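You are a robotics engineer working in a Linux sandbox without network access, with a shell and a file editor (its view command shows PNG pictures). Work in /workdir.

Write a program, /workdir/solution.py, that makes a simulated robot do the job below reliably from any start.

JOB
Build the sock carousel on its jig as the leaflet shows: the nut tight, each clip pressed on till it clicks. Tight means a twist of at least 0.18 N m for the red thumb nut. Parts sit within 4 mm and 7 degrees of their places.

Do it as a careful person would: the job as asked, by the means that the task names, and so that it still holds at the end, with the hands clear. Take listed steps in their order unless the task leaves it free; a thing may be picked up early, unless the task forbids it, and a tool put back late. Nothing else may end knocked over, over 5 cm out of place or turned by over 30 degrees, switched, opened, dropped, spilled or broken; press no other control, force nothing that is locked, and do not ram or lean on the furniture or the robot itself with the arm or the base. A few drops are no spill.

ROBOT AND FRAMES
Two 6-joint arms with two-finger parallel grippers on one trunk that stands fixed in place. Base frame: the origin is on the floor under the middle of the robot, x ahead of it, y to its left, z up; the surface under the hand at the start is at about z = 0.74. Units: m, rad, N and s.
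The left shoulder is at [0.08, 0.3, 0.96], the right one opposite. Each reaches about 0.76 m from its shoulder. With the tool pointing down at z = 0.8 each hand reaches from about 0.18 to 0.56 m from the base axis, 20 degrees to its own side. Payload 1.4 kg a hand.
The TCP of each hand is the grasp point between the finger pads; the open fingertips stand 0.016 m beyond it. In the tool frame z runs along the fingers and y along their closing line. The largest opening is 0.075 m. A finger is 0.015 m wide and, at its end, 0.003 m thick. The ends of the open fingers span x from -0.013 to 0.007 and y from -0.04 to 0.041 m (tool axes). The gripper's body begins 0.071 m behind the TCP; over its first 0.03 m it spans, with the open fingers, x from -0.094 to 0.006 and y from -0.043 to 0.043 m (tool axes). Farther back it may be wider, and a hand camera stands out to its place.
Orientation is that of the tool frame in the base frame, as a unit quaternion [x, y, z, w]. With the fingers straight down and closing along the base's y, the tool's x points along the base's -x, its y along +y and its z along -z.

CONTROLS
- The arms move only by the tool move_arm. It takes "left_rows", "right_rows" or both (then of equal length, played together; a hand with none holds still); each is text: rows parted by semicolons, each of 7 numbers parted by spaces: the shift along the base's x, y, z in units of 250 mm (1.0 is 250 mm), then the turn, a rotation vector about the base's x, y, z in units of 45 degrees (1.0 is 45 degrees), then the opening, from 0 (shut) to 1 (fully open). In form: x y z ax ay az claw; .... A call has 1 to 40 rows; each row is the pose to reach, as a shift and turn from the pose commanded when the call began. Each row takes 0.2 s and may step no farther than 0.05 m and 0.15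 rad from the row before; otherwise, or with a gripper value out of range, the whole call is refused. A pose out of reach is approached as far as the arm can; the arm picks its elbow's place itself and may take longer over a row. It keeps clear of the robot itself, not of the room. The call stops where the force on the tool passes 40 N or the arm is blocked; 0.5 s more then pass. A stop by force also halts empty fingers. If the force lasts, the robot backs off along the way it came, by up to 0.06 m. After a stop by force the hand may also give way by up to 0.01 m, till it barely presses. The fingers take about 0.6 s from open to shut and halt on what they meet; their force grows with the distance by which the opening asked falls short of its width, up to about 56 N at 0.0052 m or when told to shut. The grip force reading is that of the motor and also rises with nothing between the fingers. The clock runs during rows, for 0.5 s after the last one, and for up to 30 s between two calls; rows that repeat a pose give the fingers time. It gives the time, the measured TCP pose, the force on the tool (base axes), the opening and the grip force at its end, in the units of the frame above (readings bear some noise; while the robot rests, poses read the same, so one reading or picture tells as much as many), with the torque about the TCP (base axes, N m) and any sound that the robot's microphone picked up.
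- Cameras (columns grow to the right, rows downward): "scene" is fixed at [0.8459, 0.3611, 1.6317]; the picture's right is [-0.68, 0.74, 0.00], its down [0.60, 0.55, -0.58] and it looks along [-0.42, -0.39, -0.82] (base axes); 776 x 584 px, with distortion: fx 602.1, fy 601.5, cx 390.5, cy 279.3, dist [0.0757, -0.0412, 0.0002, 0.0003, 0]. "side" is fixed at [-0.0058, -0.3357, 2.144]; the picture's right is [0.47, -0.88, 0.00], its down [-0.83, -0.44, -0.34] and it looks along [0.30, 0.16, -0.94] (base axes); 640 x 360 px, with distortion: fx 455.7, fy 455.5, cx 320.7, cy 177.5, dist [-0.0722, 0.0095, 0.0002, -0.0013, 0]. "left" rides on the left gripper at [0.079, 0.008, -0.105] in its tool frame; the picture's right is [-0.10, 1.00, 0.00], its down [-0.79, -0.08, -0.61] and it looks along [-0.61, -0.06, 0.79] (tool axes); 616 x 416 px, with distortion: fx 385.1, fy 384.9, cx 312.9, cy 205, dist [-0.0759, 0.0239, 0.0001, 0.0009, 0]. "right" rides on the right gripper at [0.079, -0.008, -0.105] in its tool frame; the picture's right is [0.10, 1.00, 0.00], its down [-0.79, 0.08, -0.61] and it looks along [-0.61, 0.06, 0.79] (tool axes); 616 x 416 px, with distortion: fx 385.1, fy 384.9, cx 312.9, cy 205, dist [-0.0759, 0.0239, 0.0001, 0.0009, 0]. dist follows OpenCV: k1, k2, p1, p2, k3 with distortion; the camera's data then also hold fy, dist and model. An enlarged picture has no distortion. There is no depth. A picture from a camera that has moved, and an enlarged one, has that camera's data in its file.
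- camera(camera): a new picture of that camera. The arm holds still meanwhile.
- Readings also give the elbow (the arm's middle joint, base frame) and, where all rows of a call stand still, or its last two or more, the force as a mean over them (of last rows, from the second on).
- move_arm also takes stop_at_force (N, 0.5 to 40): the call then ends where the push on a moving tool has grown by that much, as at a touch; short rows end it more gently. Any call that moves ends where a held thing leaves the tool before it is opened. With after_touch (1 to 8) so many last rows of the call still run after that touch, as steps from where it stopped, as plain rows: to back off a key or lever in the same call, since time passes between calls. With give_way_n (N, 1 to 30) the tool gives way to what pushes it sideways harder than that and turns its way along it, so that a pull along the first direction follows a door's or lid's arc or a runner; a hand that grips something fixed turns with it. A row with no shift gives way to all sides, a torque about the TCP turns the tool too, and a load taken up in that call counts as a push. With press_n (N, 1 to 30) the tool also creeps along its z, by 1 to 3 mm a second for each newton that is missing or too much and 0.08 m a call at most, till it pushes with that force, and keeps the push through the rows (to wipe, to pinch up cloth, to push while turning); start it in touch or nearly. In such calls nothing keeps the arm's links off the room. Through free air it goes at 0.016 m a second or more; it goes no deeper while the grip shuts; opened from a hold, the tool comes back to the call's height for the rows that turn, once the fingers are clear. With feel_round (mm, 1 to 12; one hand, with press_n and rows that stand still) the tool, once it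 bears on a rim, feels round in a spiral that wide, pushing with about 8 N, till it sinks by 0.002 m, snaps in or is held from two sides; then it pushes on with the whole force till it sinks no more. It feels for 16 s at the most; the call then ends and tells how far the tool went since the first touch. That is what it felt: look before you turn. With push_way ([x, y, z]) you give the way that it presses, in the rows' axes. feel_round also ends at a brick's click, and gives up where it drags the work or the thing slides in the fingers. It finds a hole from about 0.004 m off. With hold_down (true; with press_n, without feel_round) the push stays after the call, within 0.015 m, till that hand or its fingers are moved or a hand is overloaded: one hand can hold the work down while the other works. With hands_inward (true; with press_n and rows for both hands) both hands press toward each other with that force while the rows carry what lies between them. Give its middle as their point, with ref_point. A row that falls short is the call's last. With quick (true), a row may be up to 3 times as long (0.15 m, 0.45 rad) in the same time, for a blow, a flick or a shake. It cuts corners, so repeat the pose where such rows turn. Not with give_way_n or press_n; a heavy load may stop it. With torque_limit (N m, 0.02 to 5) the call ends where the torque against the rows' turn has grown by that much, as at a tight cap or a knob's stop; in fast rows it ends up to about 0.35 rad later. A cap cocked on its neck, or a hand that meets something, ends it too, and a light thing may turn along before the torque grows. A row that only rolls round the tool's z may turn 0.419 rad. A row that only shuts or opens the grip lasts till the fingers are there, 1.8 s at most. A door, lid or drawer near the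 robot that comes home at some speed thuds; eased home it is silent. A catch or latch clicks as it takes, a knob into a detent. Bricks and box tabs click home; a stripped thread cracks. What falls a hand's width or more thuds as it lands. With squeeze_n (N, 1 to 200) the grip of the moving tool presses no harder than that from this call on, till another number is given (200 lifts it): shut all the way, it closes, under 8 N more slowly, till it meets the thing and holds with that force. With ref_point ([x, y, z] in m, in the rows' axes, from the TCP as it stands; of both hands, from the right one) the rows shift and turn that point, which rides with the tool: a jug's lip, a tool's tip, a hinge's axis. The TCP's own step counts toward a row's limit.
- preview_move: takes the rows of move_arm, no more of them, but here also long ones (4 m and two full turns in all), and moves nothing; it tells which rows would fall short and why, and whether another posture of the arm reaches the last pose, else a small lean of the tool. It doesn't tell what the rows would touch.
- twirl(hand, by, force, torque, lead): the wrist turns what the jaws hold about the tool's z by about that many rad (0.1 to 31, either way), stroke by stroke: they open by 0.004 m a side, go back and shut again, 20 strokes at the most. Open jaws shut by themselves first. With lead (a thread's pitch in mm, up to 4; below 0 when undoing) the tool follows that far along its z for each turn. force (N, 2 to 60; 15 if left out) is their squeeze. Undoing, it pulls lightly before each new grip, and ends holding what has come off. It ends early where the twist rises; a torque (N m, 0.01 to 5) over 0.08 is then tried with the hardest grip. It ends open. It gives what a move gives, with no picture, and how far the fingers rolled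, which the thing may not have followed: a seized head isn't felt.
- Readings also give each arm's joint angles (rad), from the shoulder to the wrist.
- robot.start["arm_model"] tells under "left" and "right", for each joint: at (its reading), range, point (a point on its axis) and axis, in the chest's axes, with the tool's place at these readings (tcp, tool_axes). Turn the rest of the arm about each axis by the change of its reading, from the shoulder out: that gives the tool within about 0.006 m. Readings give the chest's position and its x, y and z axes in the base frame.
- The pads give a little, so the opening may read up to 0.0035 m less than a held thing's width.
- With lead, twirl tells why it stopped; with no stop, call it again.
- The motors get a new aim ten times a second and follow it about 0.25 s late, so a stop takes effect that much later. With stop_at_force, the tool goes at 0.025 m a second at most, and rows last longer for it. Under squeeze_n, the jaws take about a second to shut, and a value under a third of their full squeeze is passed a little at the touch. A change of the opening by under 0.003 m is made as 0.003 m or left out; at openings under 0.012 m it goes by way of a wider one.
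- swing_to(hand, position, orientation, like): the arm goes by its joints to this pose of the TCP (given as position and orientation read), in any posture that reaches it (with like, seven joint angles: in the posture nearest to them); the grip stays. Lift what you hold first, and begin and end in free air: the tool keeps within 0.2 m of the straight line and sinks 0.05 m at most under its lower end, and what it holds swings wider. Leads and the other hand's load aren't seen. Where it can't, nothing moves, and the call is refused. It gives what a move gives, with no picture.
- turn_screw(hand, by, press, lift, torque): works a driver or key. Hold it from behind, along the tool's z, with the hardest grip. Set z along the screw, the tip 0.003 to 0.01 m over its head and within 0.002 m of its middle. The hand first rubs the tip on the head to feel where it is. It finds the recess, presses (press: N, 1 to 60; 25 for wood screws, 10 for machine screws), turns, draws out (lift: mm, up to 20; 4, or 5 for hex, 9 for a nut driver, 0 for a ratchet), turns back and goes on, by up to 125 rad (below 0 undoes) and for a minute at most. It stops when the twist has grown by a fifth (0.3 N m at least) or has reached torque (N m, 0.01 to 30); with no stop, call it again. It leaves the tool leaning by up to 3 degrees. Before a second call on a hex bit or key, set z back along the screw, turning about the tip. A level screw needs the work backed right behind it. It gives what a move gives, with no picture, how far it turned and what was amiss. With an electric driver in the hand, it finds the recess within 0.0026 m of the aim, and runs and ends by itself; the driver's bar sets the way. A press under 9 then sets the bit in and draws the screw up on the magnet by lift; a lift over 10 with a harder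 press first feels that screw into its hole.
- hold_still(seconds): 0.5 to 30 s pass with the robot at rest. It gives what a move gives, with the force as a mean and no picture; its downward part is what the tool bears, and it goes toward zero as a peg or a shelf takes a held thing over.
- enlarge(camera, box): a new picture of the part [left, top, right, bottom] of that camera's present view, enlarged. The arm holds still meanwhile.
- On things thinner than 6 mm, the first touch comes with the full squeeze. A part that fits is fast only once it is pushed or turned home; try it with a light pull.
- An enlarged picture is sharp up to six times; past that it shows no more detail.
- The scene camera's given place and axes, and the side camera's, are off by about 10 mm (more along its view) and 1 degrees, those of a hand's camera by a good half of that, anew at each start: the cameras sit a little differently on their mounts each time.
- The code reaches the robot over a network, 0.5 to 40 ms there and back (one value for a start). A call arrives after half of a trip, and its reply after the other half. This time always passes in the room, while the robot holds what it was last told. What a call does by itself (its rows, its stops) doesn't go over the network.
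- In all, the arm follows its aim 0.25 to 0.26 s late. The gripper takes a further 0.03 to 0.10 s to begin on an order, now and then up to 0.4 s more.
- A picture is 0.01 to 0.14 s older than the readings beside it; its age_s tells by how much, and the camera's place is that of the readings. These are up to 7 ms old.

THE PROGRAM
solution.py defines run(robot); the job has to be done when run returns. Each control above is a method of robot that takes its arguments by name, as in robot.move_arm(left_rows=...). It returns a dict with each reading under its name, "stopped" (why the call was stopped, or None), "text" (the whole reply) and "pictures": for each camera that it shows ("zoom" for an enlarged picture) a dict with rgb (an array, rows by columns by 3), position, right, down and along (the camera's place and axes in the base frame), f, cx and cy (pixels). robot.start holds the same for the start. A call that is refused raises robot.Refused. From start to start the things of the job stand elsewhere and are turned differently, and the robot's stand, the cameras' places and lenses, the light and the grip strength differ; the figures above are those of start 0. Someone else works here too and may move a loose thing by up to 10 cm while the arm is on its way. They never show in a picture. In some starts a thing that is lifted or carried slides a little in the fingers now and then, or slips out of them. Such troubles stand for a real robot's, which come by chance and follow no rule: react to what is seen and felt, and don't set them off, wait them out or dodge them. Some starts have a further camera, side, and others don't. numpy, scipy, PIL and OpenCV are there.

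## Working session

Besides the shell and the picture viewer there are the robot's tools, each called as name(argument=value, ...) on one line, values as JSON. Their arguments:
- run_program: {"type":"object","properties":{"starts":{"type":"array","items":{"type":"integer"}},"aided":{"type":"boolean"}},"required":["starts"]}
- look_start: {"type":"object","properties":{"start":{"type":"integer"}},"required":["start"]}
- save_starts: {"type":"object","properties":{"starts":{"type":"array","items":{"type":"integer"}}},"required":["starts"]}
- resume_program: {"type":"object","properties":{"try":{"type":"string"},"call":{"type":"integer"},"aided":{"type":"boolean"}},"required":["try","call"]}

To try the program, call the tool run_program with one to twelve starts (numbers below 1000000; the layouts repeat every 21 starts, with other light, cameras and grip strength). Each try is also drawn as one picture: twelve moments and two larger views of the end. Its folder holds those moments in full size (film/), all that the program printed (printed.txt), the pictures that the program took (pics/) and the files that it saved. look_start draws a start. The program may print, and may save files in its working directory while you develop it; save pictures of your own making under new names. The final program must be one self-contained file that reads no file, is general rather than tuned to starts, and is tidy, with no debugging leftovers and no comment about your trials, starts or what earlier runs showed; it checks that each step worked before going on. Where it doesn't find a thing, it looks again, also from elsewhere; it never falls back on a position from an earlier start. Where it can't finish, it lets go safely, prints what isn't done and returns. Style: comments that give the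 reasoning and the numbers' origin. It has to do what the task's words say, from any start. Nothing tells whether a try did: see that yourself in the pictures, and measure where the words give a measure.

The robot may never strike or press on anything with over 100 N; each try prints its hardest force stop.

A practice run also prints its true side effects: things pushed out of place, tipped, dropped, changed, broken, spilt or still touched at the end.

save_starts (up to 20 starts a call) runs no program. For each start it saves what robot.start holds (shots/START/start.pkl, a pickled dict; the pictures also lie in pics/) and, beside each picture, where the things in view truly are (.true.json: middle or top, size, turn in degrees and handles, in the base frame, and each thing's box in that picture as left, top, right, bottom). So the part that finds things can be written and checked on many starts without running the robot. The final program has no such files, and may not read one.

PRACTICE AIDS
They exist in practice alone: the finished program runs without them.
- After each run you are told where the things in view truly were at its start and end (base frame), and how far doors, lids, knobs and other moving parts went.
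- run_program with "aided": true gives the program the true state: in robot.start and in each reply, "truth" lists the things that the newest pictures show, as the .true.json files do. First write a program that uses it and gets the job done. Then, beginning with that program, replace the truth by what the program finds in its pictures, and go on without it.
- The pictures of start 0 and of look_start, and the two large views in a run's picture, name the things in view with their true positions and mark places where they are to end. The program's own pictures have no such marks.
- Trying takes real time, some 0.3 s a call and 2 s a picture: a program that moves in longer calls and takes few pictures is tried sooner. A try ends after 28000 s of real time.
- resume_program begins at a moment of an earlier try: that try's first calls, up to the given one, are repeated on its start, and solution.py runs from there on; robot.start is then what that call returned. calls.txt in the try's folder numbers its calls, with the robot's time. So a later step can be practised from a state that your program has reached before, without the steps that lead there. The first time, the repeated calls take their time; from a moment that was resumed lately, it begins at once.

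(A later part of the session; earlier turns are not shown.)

```bash
cd /workdir && cat src/80_plan.py
```

```text
# ---------------------------------------------------------------- choosing grasps

# The middle of a pad's contact, and the corners of a fingertip, in the tool's frame.
PAD = np.array([0.5, 0, 10]) * MM
TIP = np.array([(6.2, 0, 15.5), (-4.5, 0, 15.5), (-17.9, 0, 2.4)]) * MM
HOVER = 40 * MM
# The turn that the nut gets in the grasp that has brought it.
FIRST_STROKE = 40 * DEG


def lowest_tip(tool, opening):
    return apply(tool, TIP)[:, 2].min() - abs(tool[2, 1]) * (opening / 2 + 3 * MM)


def grips_on(kind, place, rough):
    """Where a part at rest can be taken: a point, a closing line and the width there (in the
    part's frame), the height that the fingertips stay above, a cost, and by how many degrees
    the closing line may be swivelled and tilted off that line. Rough grips are good enough to
    carry a part, but not to fit it."""
    floor = apply(place, kind.shape.corners)[:, 2].min()
    level = [axis for axis in (X, Y, Z) if abs((place[:3, :3] @ axis)[2]) < 0.5]
    round_about = [rot(Z * a) @ X for a in np.arange(0, 180, 15) * DEG]
    # A tilt has to leave the upper fingertip 2.5 mm under the part's top when the lower one is on the floor.
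    swivel, tilt = (45, 24) if rough else (0, 0)
    if kind.round:
        point, width, under, tilt = (8.5, 25.5, 4, tilt / 2) if kind is DISC else (11, 28, 3 if rough else 5, tilt * 2 / 3)
        return [(point * MM * Z, axis, width * MM, floor + under * MM, 0, 0, tilt) for axis in round_about]
    if kind is ARM:
        # Near the hole, the push on the pin has little lever to turn the arm in the fingers.
        spots = [(x, abs(x - 53) / 120) for x in (0, 22, 37, 66, 85, 110)] if rough else [(x, (x - 22) / 60) for x in (22, 29, 37, 66, 80)]
        return ([(np.array([x, 0, 5.5]) * MM, axis, (13.8 if axis is Y else 11) * MM, floor, cost, swivel, tilt / 2)
                 for x, cost in spots for axis in level if axis is not X]
                + [(np.array([INNER_PEG, 0, 16]) * MM, axis, 5 * MM, floor + ARM_TOP * MM, 0.6, 0, 0) for axis in round_about if rough])
    if kind.stands(place):
        shares, tilt = ((0.5, 0), (0.62, 0.3)), 0
    else:
        shares = ((0.5, 0), (0.72, 0.1), (0.3, 0.1), (0.11, 0.3)) if rough else ((0.72, 0), (0.6, 0.15), (0.45, 0.4), (0.25, 0.7))
    return [(share * kind.high[2] * Z, axis, 2 * kind.high[0] - 1.5 * MM, floor, cost, swivel, tilt)
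            for share, cost in shares for axis in level if axis is not Z] + [(kind.middle, Z, kind.high[2], floor, 0.4, 0, 0)] * (rough and level[-1] is Z)


def grasps_of(kind, place, rough=False):
    """Grasps on a part, leaning about the closing line by any angle that may be of use. In the
    part's frame, tool is the hand's pose once the part is held, and before its pose as the fingers
    close; they differ where the fingers come askew and square the part between them."""
    place = kind.levelled(place)
    grasps, back = [], inv(place)
    for point, axis, width, floor, cost, most_swivel, most_tilt in grips_on(kind, place, rough):
        centre = apply(place, point)
        for way in (1, -1):
            line = way * place[:3, :3] @ axis
            upright, along = aimed(-Z + (Z @ line) * line, np.cross(line, -Z)), unit(np.cross(line, Z))
            for swivel, tilt in grid_of(*(np.unique(np.linspace(-most, most, 7)) * DEG for most in (most_swivel, most_tilt))):
                askew = pose(centre) @ turn(Z, swivel) @ turn(along, tilt) @ pose(-centre)
                # Coming askew, a 15 mm wide finger has to pass a corner of the part.
                span = (width + 15 * MM * abs(np.sin(swivel))) / np.cos(swivel) + 9 * MM * abs(np.sin(tilt))
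                up = askew[:3, :3] @ Z
                for lean in np.arange(-48, 49, 6) * DEG:
                    axes = rot(line * lean) @ upright
                    tool = pose(centre - axes @ PAD, axes)
                    before = askew @ tool
                    tool[2, 3] += max(floor + 1.5 * MM - lowest_tip(tool, 0), 0)
                    before[:3, 3] += up / up[2] * max(floor + 1.5 * MM - lowest_tip(before, (span + 8 * MM) * bool(tilt)), 0)
                    tool = back @ tool
                    # With the camera on the far side from an arm's hole, the fingers hide the pin.
                    blind = kind is ARM and tool[0, 0] > 0 and not rough
                    # The camera looks 35 degrees off the fingers; with more lean that way it sees the part edge on.
                    grazing = ramp(-lean, 20 * DEG, 48 * DEG)
                    grasps.append(SimpleNamespace(kind=kind, tool=tool, before=back @ before, width=width, span=span, lean=lean,
                                                  swivel=swivel, tilt=tilt, squared=back @ askew @ place,
                                                  cost=cost + 0.3 * lean ** 2 + 0.6 * (blind + grazing) + 1.2 * swivel ** 2 + 8 * tilt ** 2))
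    return grasps


def with_margin(balls):
    """The farther a point is from the fingertips, the less exactly its place is known."""
    return balls + np.outer(0.5 * MM + 0.05 * np.maximum(15 * MM - balls[:, 2], 0), [0, 0, 0, 1])


def bare(balls):
    """With no margin at all; the balls stand out from the gripper's body by 5 mm."""
    return np.c_[balls[:, :3], np.maximum(balls[:, 3] - 5 * MM, 0)]


def nose_of(grip):
    """What pushes, in the tool's frame and with z along it: the shut fingertips or, if an arm is
    held by this grip, its free end."""
    if grip is None:
        return pose(TIP[:2].mean(axis=0))
    ends = [grip @ shift(x, 0, ARM_TOP / 2 * MM) @ turn(Y, way * np.pi / 2) for x, way in ((ARM.low[0], -1), (ARM.high[0], 1))]
    return max(ends, key=lambda end: norm(end[:3, 3]))


def backed(tool, distance):
    return tool @ shift(z=-distance)


def cheapest(plans, good=1.0):
    """The first of the plans that is good enough, or else the cheapest; None if there is none."""
    best = None
    for plan in filter(None, plans):
        best = plan if best is None or plan.cost < best.cost else best
        if best.cost < good:
            break
    return best


class Planner(Finder):
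    """Chooses a hand and a grasp that serve both to take a part and to put it in its place."""

    def effort(self, hand, tools):
        """How awkward poses are for an arm; the more so near one that has failed before."""
        cost = strain(self.calibration.rough_joints(hand.name, tools))
        for tool in (tool for other, tool in self.shunned if other is hand):
            near = np.linalg.norm(tools[..., :3, 3] - tool[:3, 3], axis=-1) < 15 * MM
            cost = cost + 1.0 * near * ((tools[..., :3, :3] * tool[:3, :3]).sum(axis=(-2, -1)) > 1 + 2 * np.cos(20 * DEG))
        return cost

    def rooms_for(self, hand, tools, balls, solids):
        """The clearance of a hand and its arm in each pose, also from the arm itself; -1 where it can't reach."""
        postures = self.calibration.rough_joints(hand.name, tools)
        rooms, some = np.full(tools.shape[:-2], -1.0), np.isfinite(strain(postures))
        balls, postures = carried(tools[some], balls), postures[some]
        rooms[some] = np.min([clearance(balls, solids), clearance(arm_balls(hand.name, postures), solids) - 12 * MM,
                              own_room(hand.name, postures, balls)], axis=0)
        return rooms

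    def room_for(self, hand, tools, balls, solids):
        return self.rooms_for(hand, np.array(tools), balls, solids).min()

    def opening_for(self, hand, tool, width, solids):
        """The widest useful opening with which the fingers pass the neighbours on their way in
        or out, and the cost of the squeeze. None if there is no room."""
        way = [backed(tool, d * HOVER) for d in (0, 0.2, 0.5, 1)]
        for spare, cost in ((8, 0), (6, 0.1), (4, 0.4), (2.5, 1.0)):
            opening = width + 2 * spare * MM
            balls = with_margin(hand_balls(hand.name, opening))
            if self.room_for(hand, way, balls, solids) > 0:
                # What merely is under the fingertips doesn't count as near.
                near = clearance(carried(shift(z=3 * MM) @ tool, balls), solids)
                return opening, cost + 0.6 * float(1 - ramp(near, 0, 3 * MM))
        return None, np.inf

    def way_out(self, hand, tool, grasp, solids):
        """A shift that takes a gripped part clear: straight up, or else back along the fingers."""
        balls = np.vstack([with_margin(hand_balls(hand.name, grasp.width)), carried(inv(grasp.tool), grasp.kind.balls)])
        away = unit((tool[:3, 3] - self.jig[:3, 3]) * [1, 1, 0])
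        for way in (Z, -tool[:3, 2], unit(Z + away), unit(Z + X), unit(0.5 * Z + away), unit(0.5 * Z + X)):
            if self.room_for(hand, [pose(way * d * HOVER) @ tool for d in (0.3, 0.6, 1)], balls, solids) > -0.5 * MM:
                return way * HOVER
        return None

    def take_effort(self, hand, places, grasps):
        tools = np.asarray(places)[..., None, :, :] @ np.array([g.before for g in grasps])
        return self.effort(hand, tools) + self.effort(hand, backed(tools, HOVER)) + [g.cost for g in grasps]

    def rough_grasps(self, part, without=(), enough=60):
        """The best few of the many rough grasps on a part for which a hand has room."""
        grasps, solids, chosen = grasps_of(part.kind, part.place, True), self.obstacles([part, *without]), []
        # The part needs room to swing round, too; the first solids are the table and the robot.
        swung = part.place @ np.array([grasp.squared for grasp in grasps]) @ pose(part.kind.middle)
        balls = carried(pose(-part.kind.middle), part.kind.balls[::4])
        room = min(clearance(carried(part.place, part.kind.balls), solids[1:]), 0) - 2 * MM
        swings = clearance(carried(swung, balls), solids[1:]) > room
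        for hand in self.hands.values():
            costs, found = np.where(swings, self.take_effort(hand, part.place, grasps), np.inf), []
            order = np.argsort(costs)[:np.isfinite(costs).sum()]
            shut, wide = (with_margin(hand_balls(hand.name, opening))[::3] for opening in (0, WIDEST))
            for some in np.array_split(order, len(order) // 200 + 1) if len(order) else []:
                tools = part.place @ np.array([grasps[i].before for i in some])
                shares = np.array([(grasps[i].span + 5 * MM) / WIDEST for i in some])[:, None, None]
                free = clearance(carried(tools, shut + shares * (wide - shut)), solids, MM) > 0
                found += [grasps[i] for i, tool in zip(some[free], tools[free]) if self.opening_for(hand, tool, grasps[i].span, solids)[0]]
                if len(found) >= enough:
                    break
            chosen += found
        return chosen

    def put_effort(self, hand, goals, grasps):
        tools = np.asarray(goals)[:, None] @ np.array([g.tool for g in grasps])
        costs = self.effort(hand, tools) + self.effort(hand, shift(z=HOVER) @ tools)
        if grasps[0].kind is NUT and goals[0][2, 3] > JIG_TOP:
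            # With more lean the camera doesn't see the stud under the nut, or the fingers don't hold it level.
            costs += [0 if -25 * DEG < g.lean < 7 * DEG else np.inf for g in grasps]
            costs += self.effort(hand, (np.asarray(goals) @ turn(Z, -FIRST_STROKE))[:, None] @ np.array([g.tool for g in grasps]))
        return costs

    def plan(self, part, place, goals, prices=0.0, then=None, limit=5.0, grasps=None, hands=None):
        """The cheapest way to take a part from a place to one of the goals, or None.

        prices are the goals' own costs. then(goal) gives the cost of what is to follow, where
        the price was only a first guess at it."""
        solids, grasps = self.obstacles([part]), grasps or grasps_of(part.kind, place)
        prices, options = np.broadcast_to(prices, len(goals)), []
        for hand in hands or self.hands.values():
            first = self.take_effort(hand, place, grasps)
            some = np.flatnonzero(first < limit)
            if len(some):
                costs = first[some] + self.put_effort(hand, goals, [grasps[i] for i in some]) + prices[:, None]
                options += [(costs[j, i], hand, some[i], j) for j, i in np.argwhere(costs < limit)]
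        options.sort(key=lambda option: option[0])
        takes, sequels, best, tried = {}, {}, None, 0
        for cost, hand, i, j in options:
            if cost >= limit - 0.1 or tried > (60 if best else 600):
                break
            grasp = grasps[i]
            if (hand, i) not in takes:
                opening, extra = self.opening_for(hand, place @ grasp.before, grasp.span, solids)
                out = self.way_out(hand, place @ grasp.before, grasp, solids) if opening else None
                takes[hand, i] = opening, out, np.inf if out is None else extra + 0.3 * (1 - out[2] / HOVER)
            opening, out, extra = takes[hand, i]
            cost += extra
            if cost + sequels.get(j, 0) >= limit:
                continue
            tried += 1
            if self.room_for(hand, [shift(z=d * HOVER) @ goals[j] @ grasp.tool for d in (0, 0.4, 1)],
                             with_margin(hand_balls(hand.name, grasp.width)), solids) < 0:
                continue
            release, extra = self.opening_for(hand, goals[j] @ grasp.tool, grasp.width, solids)
            cost += extra / 2
            if then and cost < limit and j not in sequels:
                sequels[j] = max(then(goals[j]) - prices[j], 0)
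            cost += sequels.get(j, 0)
            if cost < limit:
                limit = cost
                best = SimpleNamespace(cost=cost, hand=hand, part=part, place=place, grasp=grasp, opening=opening, out=out,
                                       goal=goals[j], release=release, final=then is None)
        return best

    def plan_via(self, part, stops, goals, rough=False):
        """A plan to set a part down at one of the stops, from which it can be taken to a goal."""
        first = self.rough_grasps(part) if rough else grasps_of(part.kind, part.place)
        if not len(stops) or not len(goals) or not first:
            return None
        grasps = grasps_of(part.kind, stops[0])
        prices = np.min([self.take_effort(hand, stops, grasps) + self.put_effort(hand, goals, grasps).min(axis=0)
                         for hand in self.hands.values()], axis=(0, 2))

        def then(stop):
            sequel = self.plan(part, stop, goals)
            return sequel.cost if sequel else np.inf

        return self.plan(part, part.place, stops, prices, then, 8.0, first)

    def open_spots(self, solids):
        """Spots on the bare table, within easy reach and well clear of the solids."""
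        spots = grid_of(np.arange(0.26, 0.56, 0.04), np.arange(-0.56, 0.57, 0.04), [TABLE + 10 * MM])
        room = clearance(np.c_[spots, 0 * spots[:, 0]][:, None], solids, 0.1)
        return spots[(room > 0.035) & [self.on_table(s, 0.07) for s in spots]]

    def table_stops(self, part, rest=None):
        """Places on the table where a part can be laid."""
        kind, solids = part.kind, self.obstacles([part])[1:]
        rest = kind.nearest_rest(part.place) if rest is None else rest
        spots = self.random.permutation(self.open_spots(solids))[:40]
        stops = np.array([on_table(x, y, yaw) @ rest for x, y, _ in spots for yaw in np.arange(0, 360, 30) * DEG]).reshape(-1, 4, 4)
        return stops[clearance(carried(stops, kind.balls), solids) > 0.022]

    def rim_stops(self, part):
        """Free places on the jig's rim, between the arms, where a clip can be stood up."""
        stops = np.array([self.jig @ turn(Z, (k + 0.5) * SLOT_TURN + aside * DEG) @ shift(r * MM) @ turn(Z, yaw * DEG)
                          for k in range(5) for r, aside in ((112, -10), (112, 10), (88, 0)) for yaw in range(0, 360, 15)])
        others = [s for other in self.parts if other is not part for s in other.solids()]
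        return stops[clearance(carried(stops, part.kind.balls), others) > 12 * MM]

    def shoves(self, part):
        """The pushes, of up to 80 mm, that have a free way and bring a part nearer to the open table:
        for each its direction (three numbers), its length and what it gains."""
        solids, lengths = self.obstacles([part])[1:], np.arange(0, 81, 10) * MM
        spots = self.open_spots(solids)
        for way in (rot(Z * a * DEG) @ X for a in range(0, 360, 20)):
            room = clearance(carried(np.array([pose(way * length) @ part.place for length in lengths]), part.kind.balls), solids)
            length = lengths[np.argmin(np.r_[room > min(room[0], 8 * MM) - 1 * MM, False]) - 1]
            before, after = (np.linalg.norm(spots - part.middle - way * d, axis=1).min(initial=1.0) for d in (0, length))
            if length > 15 * MM and (before - after > 0.3 * length or after < 0.03):
                yield *way, length, before - after

    @staticmethod
    def shove_path(part, way, length, nose, angles, share, berth):
        """The poses of a nose, given by its balls, from above the start of a push to above its end. It comes
        down a berth away from the part, and meets it at a share of the way from its middle to its end."""
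        kind = part.kind
        spots = apply(part.place, kind.middle + share * kind.length * (kind.high - kind.middle)) - np.outer(np.arange(0, 130, 2) * MM, way)
        beside = (np.abs(apply(inv(part.place), spots) - kind.middle) > kind.high - kind.middle).any(axis=1)
        spot, floor = spots[beside.argmax()] - berth * way, apply(part.place, kind.balls[:, :3])[:, 2].min()
        axes = rot(Z * angles[0]) @ rot(Y * angles[1]) @ rot(Z * angles[2]) @ DOWN
        start = pose((*spot[:2], floor + 3 * MM - (nose[:, :3] @ axes[2] - nose[:, 3]).min()), axes)
        middle, end = (pose(way * s * (berth - 5 * MM + length)) @ start for s in (0.5, 1))
        return [backed(start, HOVER), backed(start, 12 * MM), start, middle, end, backed(end, HOVER)]

    def plan_shove(self, part, hand, shoves, berths=(5 * MM, 35 * MM), shares=(-0.8, 0, 0.8), grip=None, cover=with_margin):
        """A plan to push a part with the fingertips, or with an arm held by this grip; either reaches where a
        grasp has no room. Such places are narrow, so the best of some random tries are varied till they fit.
        berths gives the least and the most berth; shares the first, the best and the last place along the part."""
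        solids, back, balls = self.obstacles([part]), inv(nose_of(grip)), cover(hand_balls(hand.name, 0))
        if grip is not None:
            # A degree's turn in the fingers moves an arm's free end by 2 mm.
            balls = np.vstack([cover(hand_balls(hand.name, 2 * ARM.high[1])), carried(grip, ARM.balls) + [0, 0, 0, 2 * MM]])
        nose = carried(back, balls)
        nose = nose[np.linalg.norm(nose[:, :3], axis=1) < 25 * MM]
        # A try: which push, the share of its length, three angles of the nose, the place along the part, the berth.
        low, high = np.array([(0, len(shoves) - 0.01), (0.3, 1), (-4, 4), (0, 70 * DEG), (-4, 4), shares[::2], berths]).T
        tries = self.random.uniform(low, high, (3000, 7))
        for spread in (0.08, 0.05, 0.03, 0.02, 0.01, 0.005, 0.003):
            pushes, some = shoves[tries[:, 0].astype(int)], balls[::4] if spread > 0.01 else balls
            noses = np.array([self.shove_path(part, push[:3], push[3] * t[1], nose, t[2:5], *t[5:]) for push, t in zip(pushes, tries)])
            paths = noses @ back
            rooms = np.minimum(self.rooms_for(hand, paths, some, solids).min(axis=1), clearance(carried(paths[:, :3], some), part.solids()).min(axis=1))
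            # A nose that leans over the part presses it down rather than along, and a push near its end only turns it.
            overhang = 2 * np.maximum(-(noses[:, 0, :3, 2] * pushes[:, :3]).sum(axis=1), 0)
            costs = (np.minimum(self.effort(hand, paths).max(axis=1), 9) + overhang + 2 * np.abs(tries[:, 5] - shares[1])
                     - pushes[:, 4] * tries[:, 1] / 0.03 + np.maximum(2.9 * MM - rooms, 0) / MM)
            best = np.argsort(costs)[:25]
            k, shifts = best[0], pushes[:, :3] * pushes[:, 3:4] * tries[:, 1:2]
            varied = tries[best] + spread * (high - low) * self.random.normal(size=(16, 25, 7))
            tries = np.vstack([tries[best], *np.clip(varied, low, high)])
        return SimpleNamespace(cost=costs[k] + (cover is bare), hand=hand, path=paths[k], shift=shifts[k], room=rooms[k]) if rooms[k] > 0 else None

    def plan_stick(self, part, hand, shoves):
        """A plan to take a loose arm by one end, so that it points along the fingers and can push a part."""
        plans = []
        for arm in (arm for arm in self.loose(ARM) if arm is not part):
            grasps = [g for g in grasps_of(ARM, arm.place, True) if not g.swivel and not g.tilt and nose_of(inv(g.tool))[2, 3] > 65 * MM]
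            plans.append(self.plan(arm, arm.place, [ARM.levelled(arm.place)], grasps=grasps, hands=[hand]))
        plan = cheapest(plans, 0)
        push = plan and self.plan_shove(part, hand, shoves, grip=inv(plan.grasp.tool))
        if push:
            plan.cost = push.cost + plan.cost / 3
            plan.push = push
            return plan
        return None
```

```bash
cd /workdir && cat src/85_handle.py
```

```text
# ---------------------------------------------------------------- taking and putting

def lift(height):
    return np.r_[0, 0, height, 0, 0, 0]


def likeliest(doubt, levels, misses, play):
    """Where to try a hole on its pin next, and at what height it will touch. doubt is the covariance
    of the aim; levels and misses are the heights and places at which it has landed so far."""
    spots = grid_of(*[np.arange(-6, 6.1, 0.25) * MM] * 2)
    # The height at which it touches settles what the picture left open along its line of sight.
    gain = doubt[:2, 2] / (doubt[2, 2] + (0.6 * MM) ** 2) * bool(levels)
    level = np.percentile(levels, 75) if levels else 0.0
    off = spots - gain * level
    belief = (1 + np.einsum("ij,jk,ik->i", off, np.linalg.inv(doubt[:2, :2] - np.outer(gain, doubt[:2, 2])), off) / 4) ** -3
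    for age, miss in enumerate(misses[::-1]):
        # Each tap may move the pin, so older misses count for less.
        belief *= 1 - 0.8 * 0.94 ** age * np.exp(-((spots - miss) ** 2).sum(axis=1) / (2 * play ** 2))
    return spots[cv2.GaussianBlur(belief.reshape(49, 49), (0, 0), 1.25 * play / (0.25 * MM)).argmax()], level


class Handler(Planner):

    def go(self, hand, tool):
        self.travel(hand, hand.joints_for(tool), 12 * MM)

    def pin_down(self, hand, part):
        """Finds a part's place exactly, and which way round it lies, in an enlarged picture.
        Tells whether it is there."""
        kind = part.kind
        view = hand.zoom(apply(part.place, kind.shape.corners), 10 * MM)
        turns = [np.eye(4)]
        if kind is ARM:
            turns.append(turn(Z, np.pi))
        if kind in CLIPS:
            turns.append(turn(Z, np.pi / 2))
            if not kind.stands(part.place):
                turns += [turn(X if abs(part.place[2, 0]) > 0.7 else Y, np.pi) @ t for t in turns]
        guesses = [part.place @ pose(kind.middle) @ t @ pose(-kind.middle) for t in turns]
        if not kind.stands(part.place) and self.uneven(part.middle):
            guesses = [place for guess in guesses for place in self.propped(view, kind, guess)]
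        elif not kind.stands(part.place) and kind in CLIPS:
            guesses = [on_table(*part.middle[:2], heading(guess[:3, 2])) @ kind.nearest_rest(guess) for guess in guesses]
        fits = [self.fit_part(view, kind, guess, self.resting_spread(kind, guess, 2), view.reaches(part.middle, (2, 1.5, 1, 0.7)), [part], True)
                for guess in guesses]
        part.place, score = max(fits, key=lambda fit: fit[1])
        if len(guesses) > len(turns) or kind.stands(part.place):
            part.place = self.grounded(view, kind, part.place)
        shown, colour = self.colour_share(view, kind, part.place)
        self.trace("pin", view, [(kind.shape, part.place)], np.reshape([f[1] * 100 for f in fits], (len(turns), -1)).max(axis=1).round(), shown, float(colour), part.middle / MM, (part.place[:3, :3] @ kind.length)[2] / DEG)
        return score > 0.3 or kind is not DISC and score > 0.12 and colour > 0.6

    def inspect(self, view, part):
        """Looks for a part in a hand's newest picture. Tells whether it is there; if not, it is struck off."""
        self.observe(view)
        if part in self.parts and self.pin_down(self.hands[view.camera], part):
            part.sharp = np.inf
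        elif part in self.parts:
            self.parts.remove(part)
        return part in self.parts

    def visit(self, part):
        """Finds a part anew, from the best place to see it."""
        part.sharp = np.inf if part.kind.stands(part.place) else 0.0
        return self.inspect(self.close_up(apply(part.place, part.kind.body)), part)

    def take(self, plan, from_above=False):
        """Looks at the part from close by, or else from above, and takes it as planned. Tells whether
        it lay as expected; if not, the list of parts has been brought up to date."""
        hand, part, grasp = plan.hand, plan.part, plan.grasp
        self.last_seen = part.middle
        hover = backed(plan.place @ grasp.before, HOVER)
        # Where the rim or the shelf will hide the part from the taking hand, it is looked at beforehand.
        ahead = self.outlook(hand, hand.joints_for(hover), plan.opening)
        from_above |= self.in_sight(ahead, apply(part.place, part.kind.body)).mean() < (0.25 if part.kind is ARM else 0.45)
        if from_above and not self.visit(part):
            return False
        self.attempt = hand, plan.place @ grasp.before
        self.reopen(hand, plan.opening)
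        self.go(hand, hover)
        if not from_above and not self.inspect(hand.look(), part):
            return False
        # The planned grasp serves as well on a part that is turned about its own axis of symmetry.
        turns = np.arange(0, 360, 3 if part.kind.round else 180 if part.kind in CLIPS else 360) * DEG
        part.place = min((part.place @ turn(Z, a) for a in turns), key=lambda place: norm(gap(plan.place, place)[3:]))
        tool = part.place @ grasp.before
        change, solids = gap(plan.place @ grasp.before, tool), self.obstacles([part])
        floor = apply(part.place, part.kind.shape.corners)[:, 2].min()
        tool[2, 3] += max(floor + 1.5 * MM - lowest_tip(tool, plan.opening), 0)
        if (norm(change[:3]) > 15 * MM or norm(change[3:]) > 10 * DEG
                or self.room_for(hand, [backed(tool, d * HOVER) for d in (0, 0.3)], with_margin(hand.balls()), solids[1:]) < -1 * MM):
            return False
        hand.settle(backed(tool, 14 * MM), 3 * MM, tries=1)
        miss = hand.settle(tool, 1.5 * MM, 4 * MM, tries=2)
        if abs(grasp.tilt) > 10 * DEG:
            # The upper finger gets past the part only if the lower one stays on the floor as it closes.
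            hand.slide(lift(-(plan.opening - grasp.width) / 2 * abs(tool[2, 1]) - 2.5 * MM))
        hand.open(0)
        self.trace("take", None, miss / MM, hand.width, hand.reply[hand.name + "_gripper_force"], hand.force)
        if not max(grasp.width - 5 * MM, 1 * MM) < hand.width < grasp.span + 2.5 * MM:
            hand.open(plan.opening)
            hand.slide(hand.step_to(backed(tool, HOVER)))
            part.sharp, self.fumbles = 0.0, self.fumbles + 1
            raise Trouble("the fingers didn't close on the " + part.kind.name)
        self.fumbles = 0
        # The closing fingers square the part between them; only its place along them is open.
        off = inv(hand.tool) @ part.place @ grasp.before
        hand.held, hand.grip = part, shift(x=off[0, 3], z=off[2, 3]) @ turn(Y, rotvec(off)[1]) @ inv(grasp.tool)
        hand.slide(np.r_[plan.out, 0, 0, 0], 0.015)
        return True

    def begin_push(self, plans):
        """Brings a hand to the start of the cheapest of the planned pushes, and returns that."""
        plan = cheapest(plans, -0.5)
        if plan is None:
            raise Trouble("there is no room for a push")
        hand, (above, near, start, *_) = plan.hand, plan.path
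        self.trace("shove", None, hand.name, plan.room / MM, plan.cost, start[:3, 3] / MM, plan.shift / MM, start[:3, 2])
        self.attempt = hand, start
        self.reopen(hand, 0.0)
        self.go(hand, above)
        hand.settle(near, 2 * MM, tries=2)
        hand.settle(start, 1.5 * MM, 4 * MM, tries=2)
        return plan

    def shove(self, part):
        """Pushes a part that no hand can take toward the open table: with a loose arm for a stick, or else with the fingertips."""
        known = part.place
        # What was known of it may have been wrong.
        if not self.visit(part) or norm(apply(known, part.kind.middle) - part.middle) > 6 * MM:
            return
        shoves = np.array(list(self.shoves(part)))
        if not len(shoves) or part.kind.stands(part.place) or self.on_jig(part.middle):
            raise Trouble(f"no {part.kind.name} can be reached")
        stick = cheapest((self.plan_stick(part, hand, shoves) for hand in self.hands.values()), -1.0)
        if stick:
            if not self.take(stick):
                return
            self.fit_held(stick.hand, stick.hand.zoom(apply(stick.hand.tool @ stick.hand.grip, ARM.shape.corners), 8 * MM))
            plans = (self.plan_shove(part, stick.hand, shoves, grip=stick.hand.grip) for _ in range(3))
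        else:
            plans = (self.plan_shove(part, hand, shoves, cover=cover) for cover in (with_margin, bare) for hand in self.hands.values())
        plan = self.begin_push(plans)
        hand, (_, _, start, _, end, above) = plan.hand, plan.path
        hand.slide(hand.step_to(end @ inv(start) @ hand.tool), 6 * MM)
        self.trace("shoved", None, gap(end, hand.tool)[:3] / MM, hand.force)
        hand.slide(hand.step_to(above @ inv(end) @ hand.tool), 0.015)
        part.place, self.fumbles = pose(0.7 * plan.shift) @ part.place, 0
        if stick:
            self.set_down(stick)
        self.last_seen = part.middle
        self.visit(part)

    def fit_held(self, hand, view):
        """Finds how the part sits in the fingers: it may have slid along them or turned between them."""
        kind, own = hand.held.kind, inv(self.calibration.mount(hand.name))
        schedule = view.reaches(apply(hand.tool, PAD), (2, 1, 0.7))
        blockers = [(hand_shape(view.opening), own, 0.8 * MM), (HUB, inv(view.pose) @ self.jig, 1.5 * MM)]
        across = unit(np.cross(Y, apply(hand.grip, kind.middle) - inv(own)[:3, 3]))
        slides = np.array([np.r_[across * d, Y * a] for d in np.arange(-10, 10.1, 0.5) * MM for a in np.array([-3, 0, 3]) * DEG])
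        ray = unit(apply(own @ hand.grip, kind.middle))

        def moved(grip, x):
            return pose(PAD) @ twist(x[:6]) @ pose(-PAD) @ grip

        def fit(grip):
            # Bevels make a part look some hundredths smaller or larger. A seventh unknown, along
            # the line of sight, takes that up, so that it isn't taken for a slide.
            x, _, (score,) = fit_edges([(view, kind.shape, lambda x: pose(ray * x[6]) @ own @ moved(grip, x), blockers)],
                                       [1.5 * MM, 0.7 * MM, 1.5 * MM, 1.5 * DEG, 2 * DEG, 1.5 * DEG, 4 * MM], schedule, 4.0)
            grip = moved(grip, x)
            return score + (kind is ARM) * self.evidence(view, kind, view.pose @ own @ grip), grip

        score, grip = fit(hand.grip)
        first = score
        # A turn between the pads shows only in the perspective, so it takes a much better fit to believe in one.
        for angle in (0, 9, -9, 18, -18, 27, -27):
            if angle and score > 0.45:
                break
            turned = moved(hand.grip, np.r_[0, 0, 0, Y * angle * DEG])
            other = fit(moved(turned, search_edges([(view, kind.shape, lambda x: own @ moved(turned, x), blockers)], slides, MM)))
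            if other[0] - (0.16 if angle else 0.04) > score:
                score, grip = other[0] - 0.15 * bool(angle), other[1]
        self.trace("held", view, [(kind.shape, view.pose @ own @ grip)], round(first, 2), round(score, 2), gap(hand.grip, grip) / ([MM] * 3 + [DEG] * 3), round(hand.width / MM, 1), self.evidence(view, kind, view.pose @ own @ grip))
        hand.grip = grip

    def ridden(self, motion, place):
        """A place on the hub once that has moved. Till the nut is tight, the arms only follow their pins."""
        moved = motion @ place
        return moved if self.tight else pose(moved[:3, 3], place[:3, :3])

    def follow_hub(self, view, point, radius=46 * MM):
        """The hub has about 2 mm and 4 degrees of play each way in the jig, and every tap moves it. This
        finds it anew, from what lies within a radius of a point in a picture, and moves all that is fitted
        along. Returns its motion, the shift by which everything appears off from this posture, and
        whether enough was seen."""
        eye, centre = inv(view.pose), pose(self.hub[:3, 3])

        def motion(x):
            return centre @ shift(*x[3:5]) @ turn(Z, x[5]) @ inv(centre)

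        targets = [(view, part.kind.shape, lambda x, place=part.place: eye @ pose(x[:3]) @ self.ridden(motion(x), place), self.blockers(view, [part]))
                   for part in self.parts if part.fitted and min(solid.distance(point) for solid in part.solids()) < radius]
        if radius and not self.fitted(NUT):
            targets.append((view, HUB, lambda x: eye @ pose(x[:3]) @ motion(x) @ self.hub, self.blockers(view)))
        rim = (view, RIM, lambda x: eye @ pose(x[:3]) @ self.jig, self.blockers(view))
        steps, out = np.arange(-4, 4.1, 0.5) * MM, (point - centre[:3, 3]) * [1, 1, 0]
        if self.tight and norm(out) > 40 * MM:
            moves = grid_of(steps, np.arange(-10 * DEG, 10 * DEG, 0.5 * MM / norm(out))) @ [np.r_[unit(out), 0, 0, 0], np.eye(6)[5]]
        else:
            moves = grid_of(steps, steps, [0], [0], [0], np.arange(-4, 5, 2) * DEG * (not self.fitted(DISC)))
        # The calibration is good to about 1 mm over the jig, and to 0.5 mm in height.
        x, _, scores = fit_edges(targets + [rim], [1.2 * MM, 1.2 * MM, 0.5 * MM, 0.7 * MM, 0.7 * MM, 4 * DEG],
                                 [max(r, 4) for r in view.reaches(point, (1.5, 1.2))], 4.0, search_edges(targets or [rim], moves, 0.5 * MM))
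        counts = np.array([len(Edges(view, shape, place(x), blockers)) for _, shape, place, blockers in targets or [rim]])
        seen = counts @ scores[:len(counts)] > 0.18 * counts.sum() + 5
        self.trace("target", view, [(shape, view.pose @ place(x)) for _, shape, place, _ in targets + [rim]], round(counts @ scores[:len(counts)] / max(counts.sum(), 1), 2), counts.sum(), x / ([MM] * 5 + [DEG]), gap(self.jig, self.hub)[[0, 1, 5]] / [MM, MM, DEG])
        x = x * seen
        # What would take the hub beyond its play is put down to the picture.
        off = (self.hub - self.jig)[:2, 3] + x[3:5]
        excess = unit(off) * max(norm(off) - 2 * MM, 0)
        x += np.r_[excess, 0, -excess, 0]
        self.hub = motion(x) @ self.hub
        for part in self.parts:
            part.place = self.ridden(motion(x), part.place) if part.fitted else part.place
        return motion(x), x[:3], seen

    def aim(self, plan, entry, height):
        """Brings the held part's hole to a height over its pin, whose top is entry above the part's
        goal. Returns the goal as seen from there, and the covariance of what the picture leaves open."""
        hand = plan.hand
        for _ in range(3):
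            hand.settle(shift(z=entry + height + 9 * MM) @ plan.goal @ inv(hand.grip), 3 * MM, 0.01, 1)
            hand.slide(hand.step_to(shift(z=entry + height) @ plan.goal @ inv(hand.grip)), 5 * MM)
            top = plan.goal[:3, 3] + entry * Z
            view = hand.zoom(np.array([top, apply(hand.tool, PAD)]), (35 if self.fitted(DISC) else 25) * MM)
            self.fit_held(hand, view)
            motion, error, seen = self.follow_hub(view, top)
            plan.goal = self.ridden(motion, plan.goal)
            # A part that has turned in the fingers, or a pin that has moved far, is looked at again.
            if norm(apply(motion, top) - top) < 5 * MM and norm(gap(plan.goal, hand.tool @ hand.grip)[3:5]) < 5 * DEG:
                ray = unit(top - view.pose[:3, 3])
                return pose(error) @ plan.goal, ((0.7 if seen else 1.7) * MM) ** 2 * np.eye(3) + (2.5 * MM) ** 2 * np.outer(ray, ray)
        raise Trouble(f"the {plan.part.kind.name} can't be lined up")

    def tap_on(self, hand, goal, doubt, entry, travel, misses):
        """Taps the part on the pin till it sinks. Each move ends about 1 mm off at random, and a part
        that is pressed on the pin's top sticks there; so it is lifted between taps, and each tap
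        goes where the hole is likeliest after the misses so far. travel is how far it sinks freely.
        Returns how far the command then lies below the hand, or None if it didn't go on."""
        top, enough = shift(z=entry) @ goal, travel - min(4.5 * MM, 0.45 * travel)
        here, idle = gap(top, hand.tool @ hand.grip), hand.force[2]
        # bound is where the command so far would bring the part in free air.
        bound, upright, depth, levels = here[:3].copy(), -here[3:], 5.5 * MM, []
        for _ in range(6):
            spot, level = likeliest(doubt, levels, misses, 0.6 * MM)
            over = np.r_[np.r_[spot, level + 5 * MM] - bound, upright]
            step = over + lift(-5 * MM - depth)
            hand.play([over * [0, 0, 1, 0, 0, 0] if levels else over / 2, over, step, step])
            bound, upright = bound + step[:3], 0 * upright
            landed, push = gap(top, hand.tool @ hand.grip), hand.force[2] - idle
            self.trace("tap", None, spot / MM, landed[:2] / MM, landed[2] / MM, push)
            height = landed[2]
            if height < level - 0.8 * MM or push < 1.5:
                # Follow it down for as long as it goes.
                while height > level - travel + 1.5 * MM:
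                    more = np.clip((height - level + travel) / 2 + 2 * MM, 4 * MM, 6 * MM)
                    hand.slide(lift(-more), rest=1)
                    bound[2] -= more
                    before, height = height, gap(top, hand.tool @ hand.grip)[2]
                    self.trace("more", None, gap(top, hand.tool @ hand.grip)[:2] / MM, height / MM, hand.force[2] - idle)
                    if before - height < 0.4 * more:
                        break
                if height < level - enough:
                    return height - bound[2]
            levels.append(height)
            misses.append(landed[:2])
            bound[:2] += 0.8 * (landed[:2] - bound[:2])
            # The arm gives about 1 mm for each newton, and a tap is to push with about 4 N.
            depth = np.clip(depth + 0.3 * (4 - push) * MM, 4 * MM, 8 * MM)
        hand.slide(lift(max(*levels, 0) + 15 * MM - bound[2]))
        return None

    def seat(self, plan, entry, travel, height=7 * MM):
        """Puts the held part's hole over its pin. Returns how far the command then lies below the hand."""
        hand, misses = plan.hand, []
        self.go(hand, shift(z=entry + height + 9 * MM) @ plan.goal @ inv(hand.grip))
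        for attempt in range(5):
            goal, doubt = self.aim(plan, entry, height + 4 * MM * (attempt % 3))
            lag = self.tap_on(hand, goal, doubt, entry, travel, misses)
            if lag is not None:
                return lag
        raise Trouble(f"the {plan.part.kind.name} doesn't go on")

    def touch_down(self, hand, goal, lag):
        """Lowers the held part on its goal till the hand stays behind its command by lag or more. Returns by how much."""
        bound = height = gap(goal, hand.tool @ hand.grip)[2]
        while height - bound < lag and bound > -15 * MM:
            more = max(height, 0) + 1 * MM + lag - (height - bound)
            hand.slide(lift(-more), 4 * MM, rest=1)
            bound, height = bound - more, gap(goal, hand.tool @ hand.grip)[2]
        return height - bound

    def set_down(self, plan):
        """Puts the held part down on a level top, with a light touch."""
        hand = plan.hand
        for _ in range(2):
            self.go(hand, shift(z=20 * MM) @ plan.goal @ inv(hand.grip))
            self.fit_held(hand, hand.zoom(apply(hand.tool @ hand.grip, plan.part.kind.shape.corners), 8 * MM))
            if norm(gap(plan.goal, hand.tool @ hand.grip)[3:]) < 6 * DEG:
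                break
        hand.settle(shift(z=5 * MM) @ plan.goal @ inv(hand.grip), 2 * MM, 0.01, 2)
        lag = self.touch_down(hand, plan.goal, 2.5 * MM)
        self.trace("set", None, gap(plan.goal, hand.tool @ hand.grip) / ([MM] * 3 + [DEG] * 3), lag / MM, hand.force)
        self.let_go(plan, lag)

    def let_go(self, plan, lag):
        """Opens the fingers and draws back. lag is how far the command lies below the hand."""
        hand, part = plan.hand, plan.part
        if lag > 4 * MM:
            hand.slide(lift(lag - 3 * MM), 0.015)
        part.place, part.sharp, hand.held = plan.goal, np.inf, None
        self.last_laid, self.last_seen = part, part.middle
        hand.open(plan.release)
        hand.settle(backed(hand.tool, HOVER), 5 * MM, 0.015, 2)

    def lay_aside(self, hand):
        """Puts the held part down wherever the present grip allows."""
        part, solids = hand.held, self.obstacles()
        grasp = SimpleNamespace(kind=part.kind, tool=inv(hand.grip), lean=0.0)
        stops = [self.table_stops(part, rest) for rest in part.kind.rests]
        if part.kind in CLIPS:
            stops += [self.rim_stops(part)] + [self.table_stops(part, rest @ turn(Z, np.pi)) for rest in part.kind.rests + [np.eye(4)]]
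        stops = np.vstack(stops)
        costs = self.put_effort(hand, stops, [grasp])[:, 0]
        for stop in stops[np.argsort(costs)[:np.isfinite(costs).sum()][:300]]:
            # A part that has turned in the fingers may not get quite down before they do.
            rise = max(TABLE + 1.5 * MM - lowest_tip(stop @ grasp.tool, hand.width + 10 * MM), 0)
            tool = shift(z=rise) @ stop @ grasp.tool
            release = rise < 6 * MM and self.opening_for(hand, tool, hand.width, solids)[0]
            if release and self.room_for(hand, [tool, shift(z=20 * MM) @ tool], with_margin(hand_balls(hand.name, hand.width)), solids) > 0:
                return self.set_down(SimpleNamespace(hand=hand, part=part, goal=stop, release=release))
        raise Trouble("there is no place for the " + part.kind.name)

    def lower_here(self, hand):
        """The last way to be rid of a part: over the nearest open spot, and down till it touches something."""
        solids, balls = self.obstacles(), carried(hand.tool, hand.balls())
        height = hand.tool[2, 3] + TABLE + 0.03 - (balls[:, 2] - balls[:, 3]).min()
        tools = np.array([pose((x, y, height), hand.tool[:3, :3]) for x, y, _ in self.open_spots(solids[1:])]).reshape(-1, 4, 4)
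        tools = tools[self.rooms_for(hand, tools, hand.balls(), solids) > 0.015]
        with contextlib.suppress(Trouble):
            self.go(hand, min(tools, key=lambda tool: norm(gap(hand.tool, tool)), default=hand.tool))
        lowest = apply(hand.tool @ hand.grip, hand.held.kind.shape.corners)[:, 2].min()
        with contextlib.suppress(Trouble):
            hand.slide(lift(TABLE - 5 * MM - lowest), 0.02, stop_at_force=6)

    def track_down(self, hand):
        """Finds a part that has left the fingers: straight under them, or else near by."""
        part, hand.held = hand.held, None
        place = part.kind.levelled(hand.tool @ hand.grip)
        corners = apply(place, part.kind.shape.corners)
        part.place = shift(z=self.support(corners).max() - corners[:, 2].min()) @ place
        self.last_seen, known = part.middle, sum(other.kind is part.kind for other in self.parts)
        hand.open(max(hand.width, 20 * MM) + 10 * MM)
        with contextlib.suppress(Trouble):
            hand.slide(hand.step_to(backed(hand.tool, HOVER)))
        if not self.visit(part):
            self.search(part.kind, 0.25, known)

    def recover(self):
        """Empties the hands after a step has gone wrong."""
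        for hand in self.hands.values():
            for _ in range(2):
                if hand.held is not None and hand.width > 1 * MM:
                    with contextlib.suppress(Trouble):
                        self.lay_aside(hand)
            if hand.held is not None and hand.width > 1 * MM:
                self.lower_here(hand)
            if hand.held is not None:
                self.track_down(hand)
```

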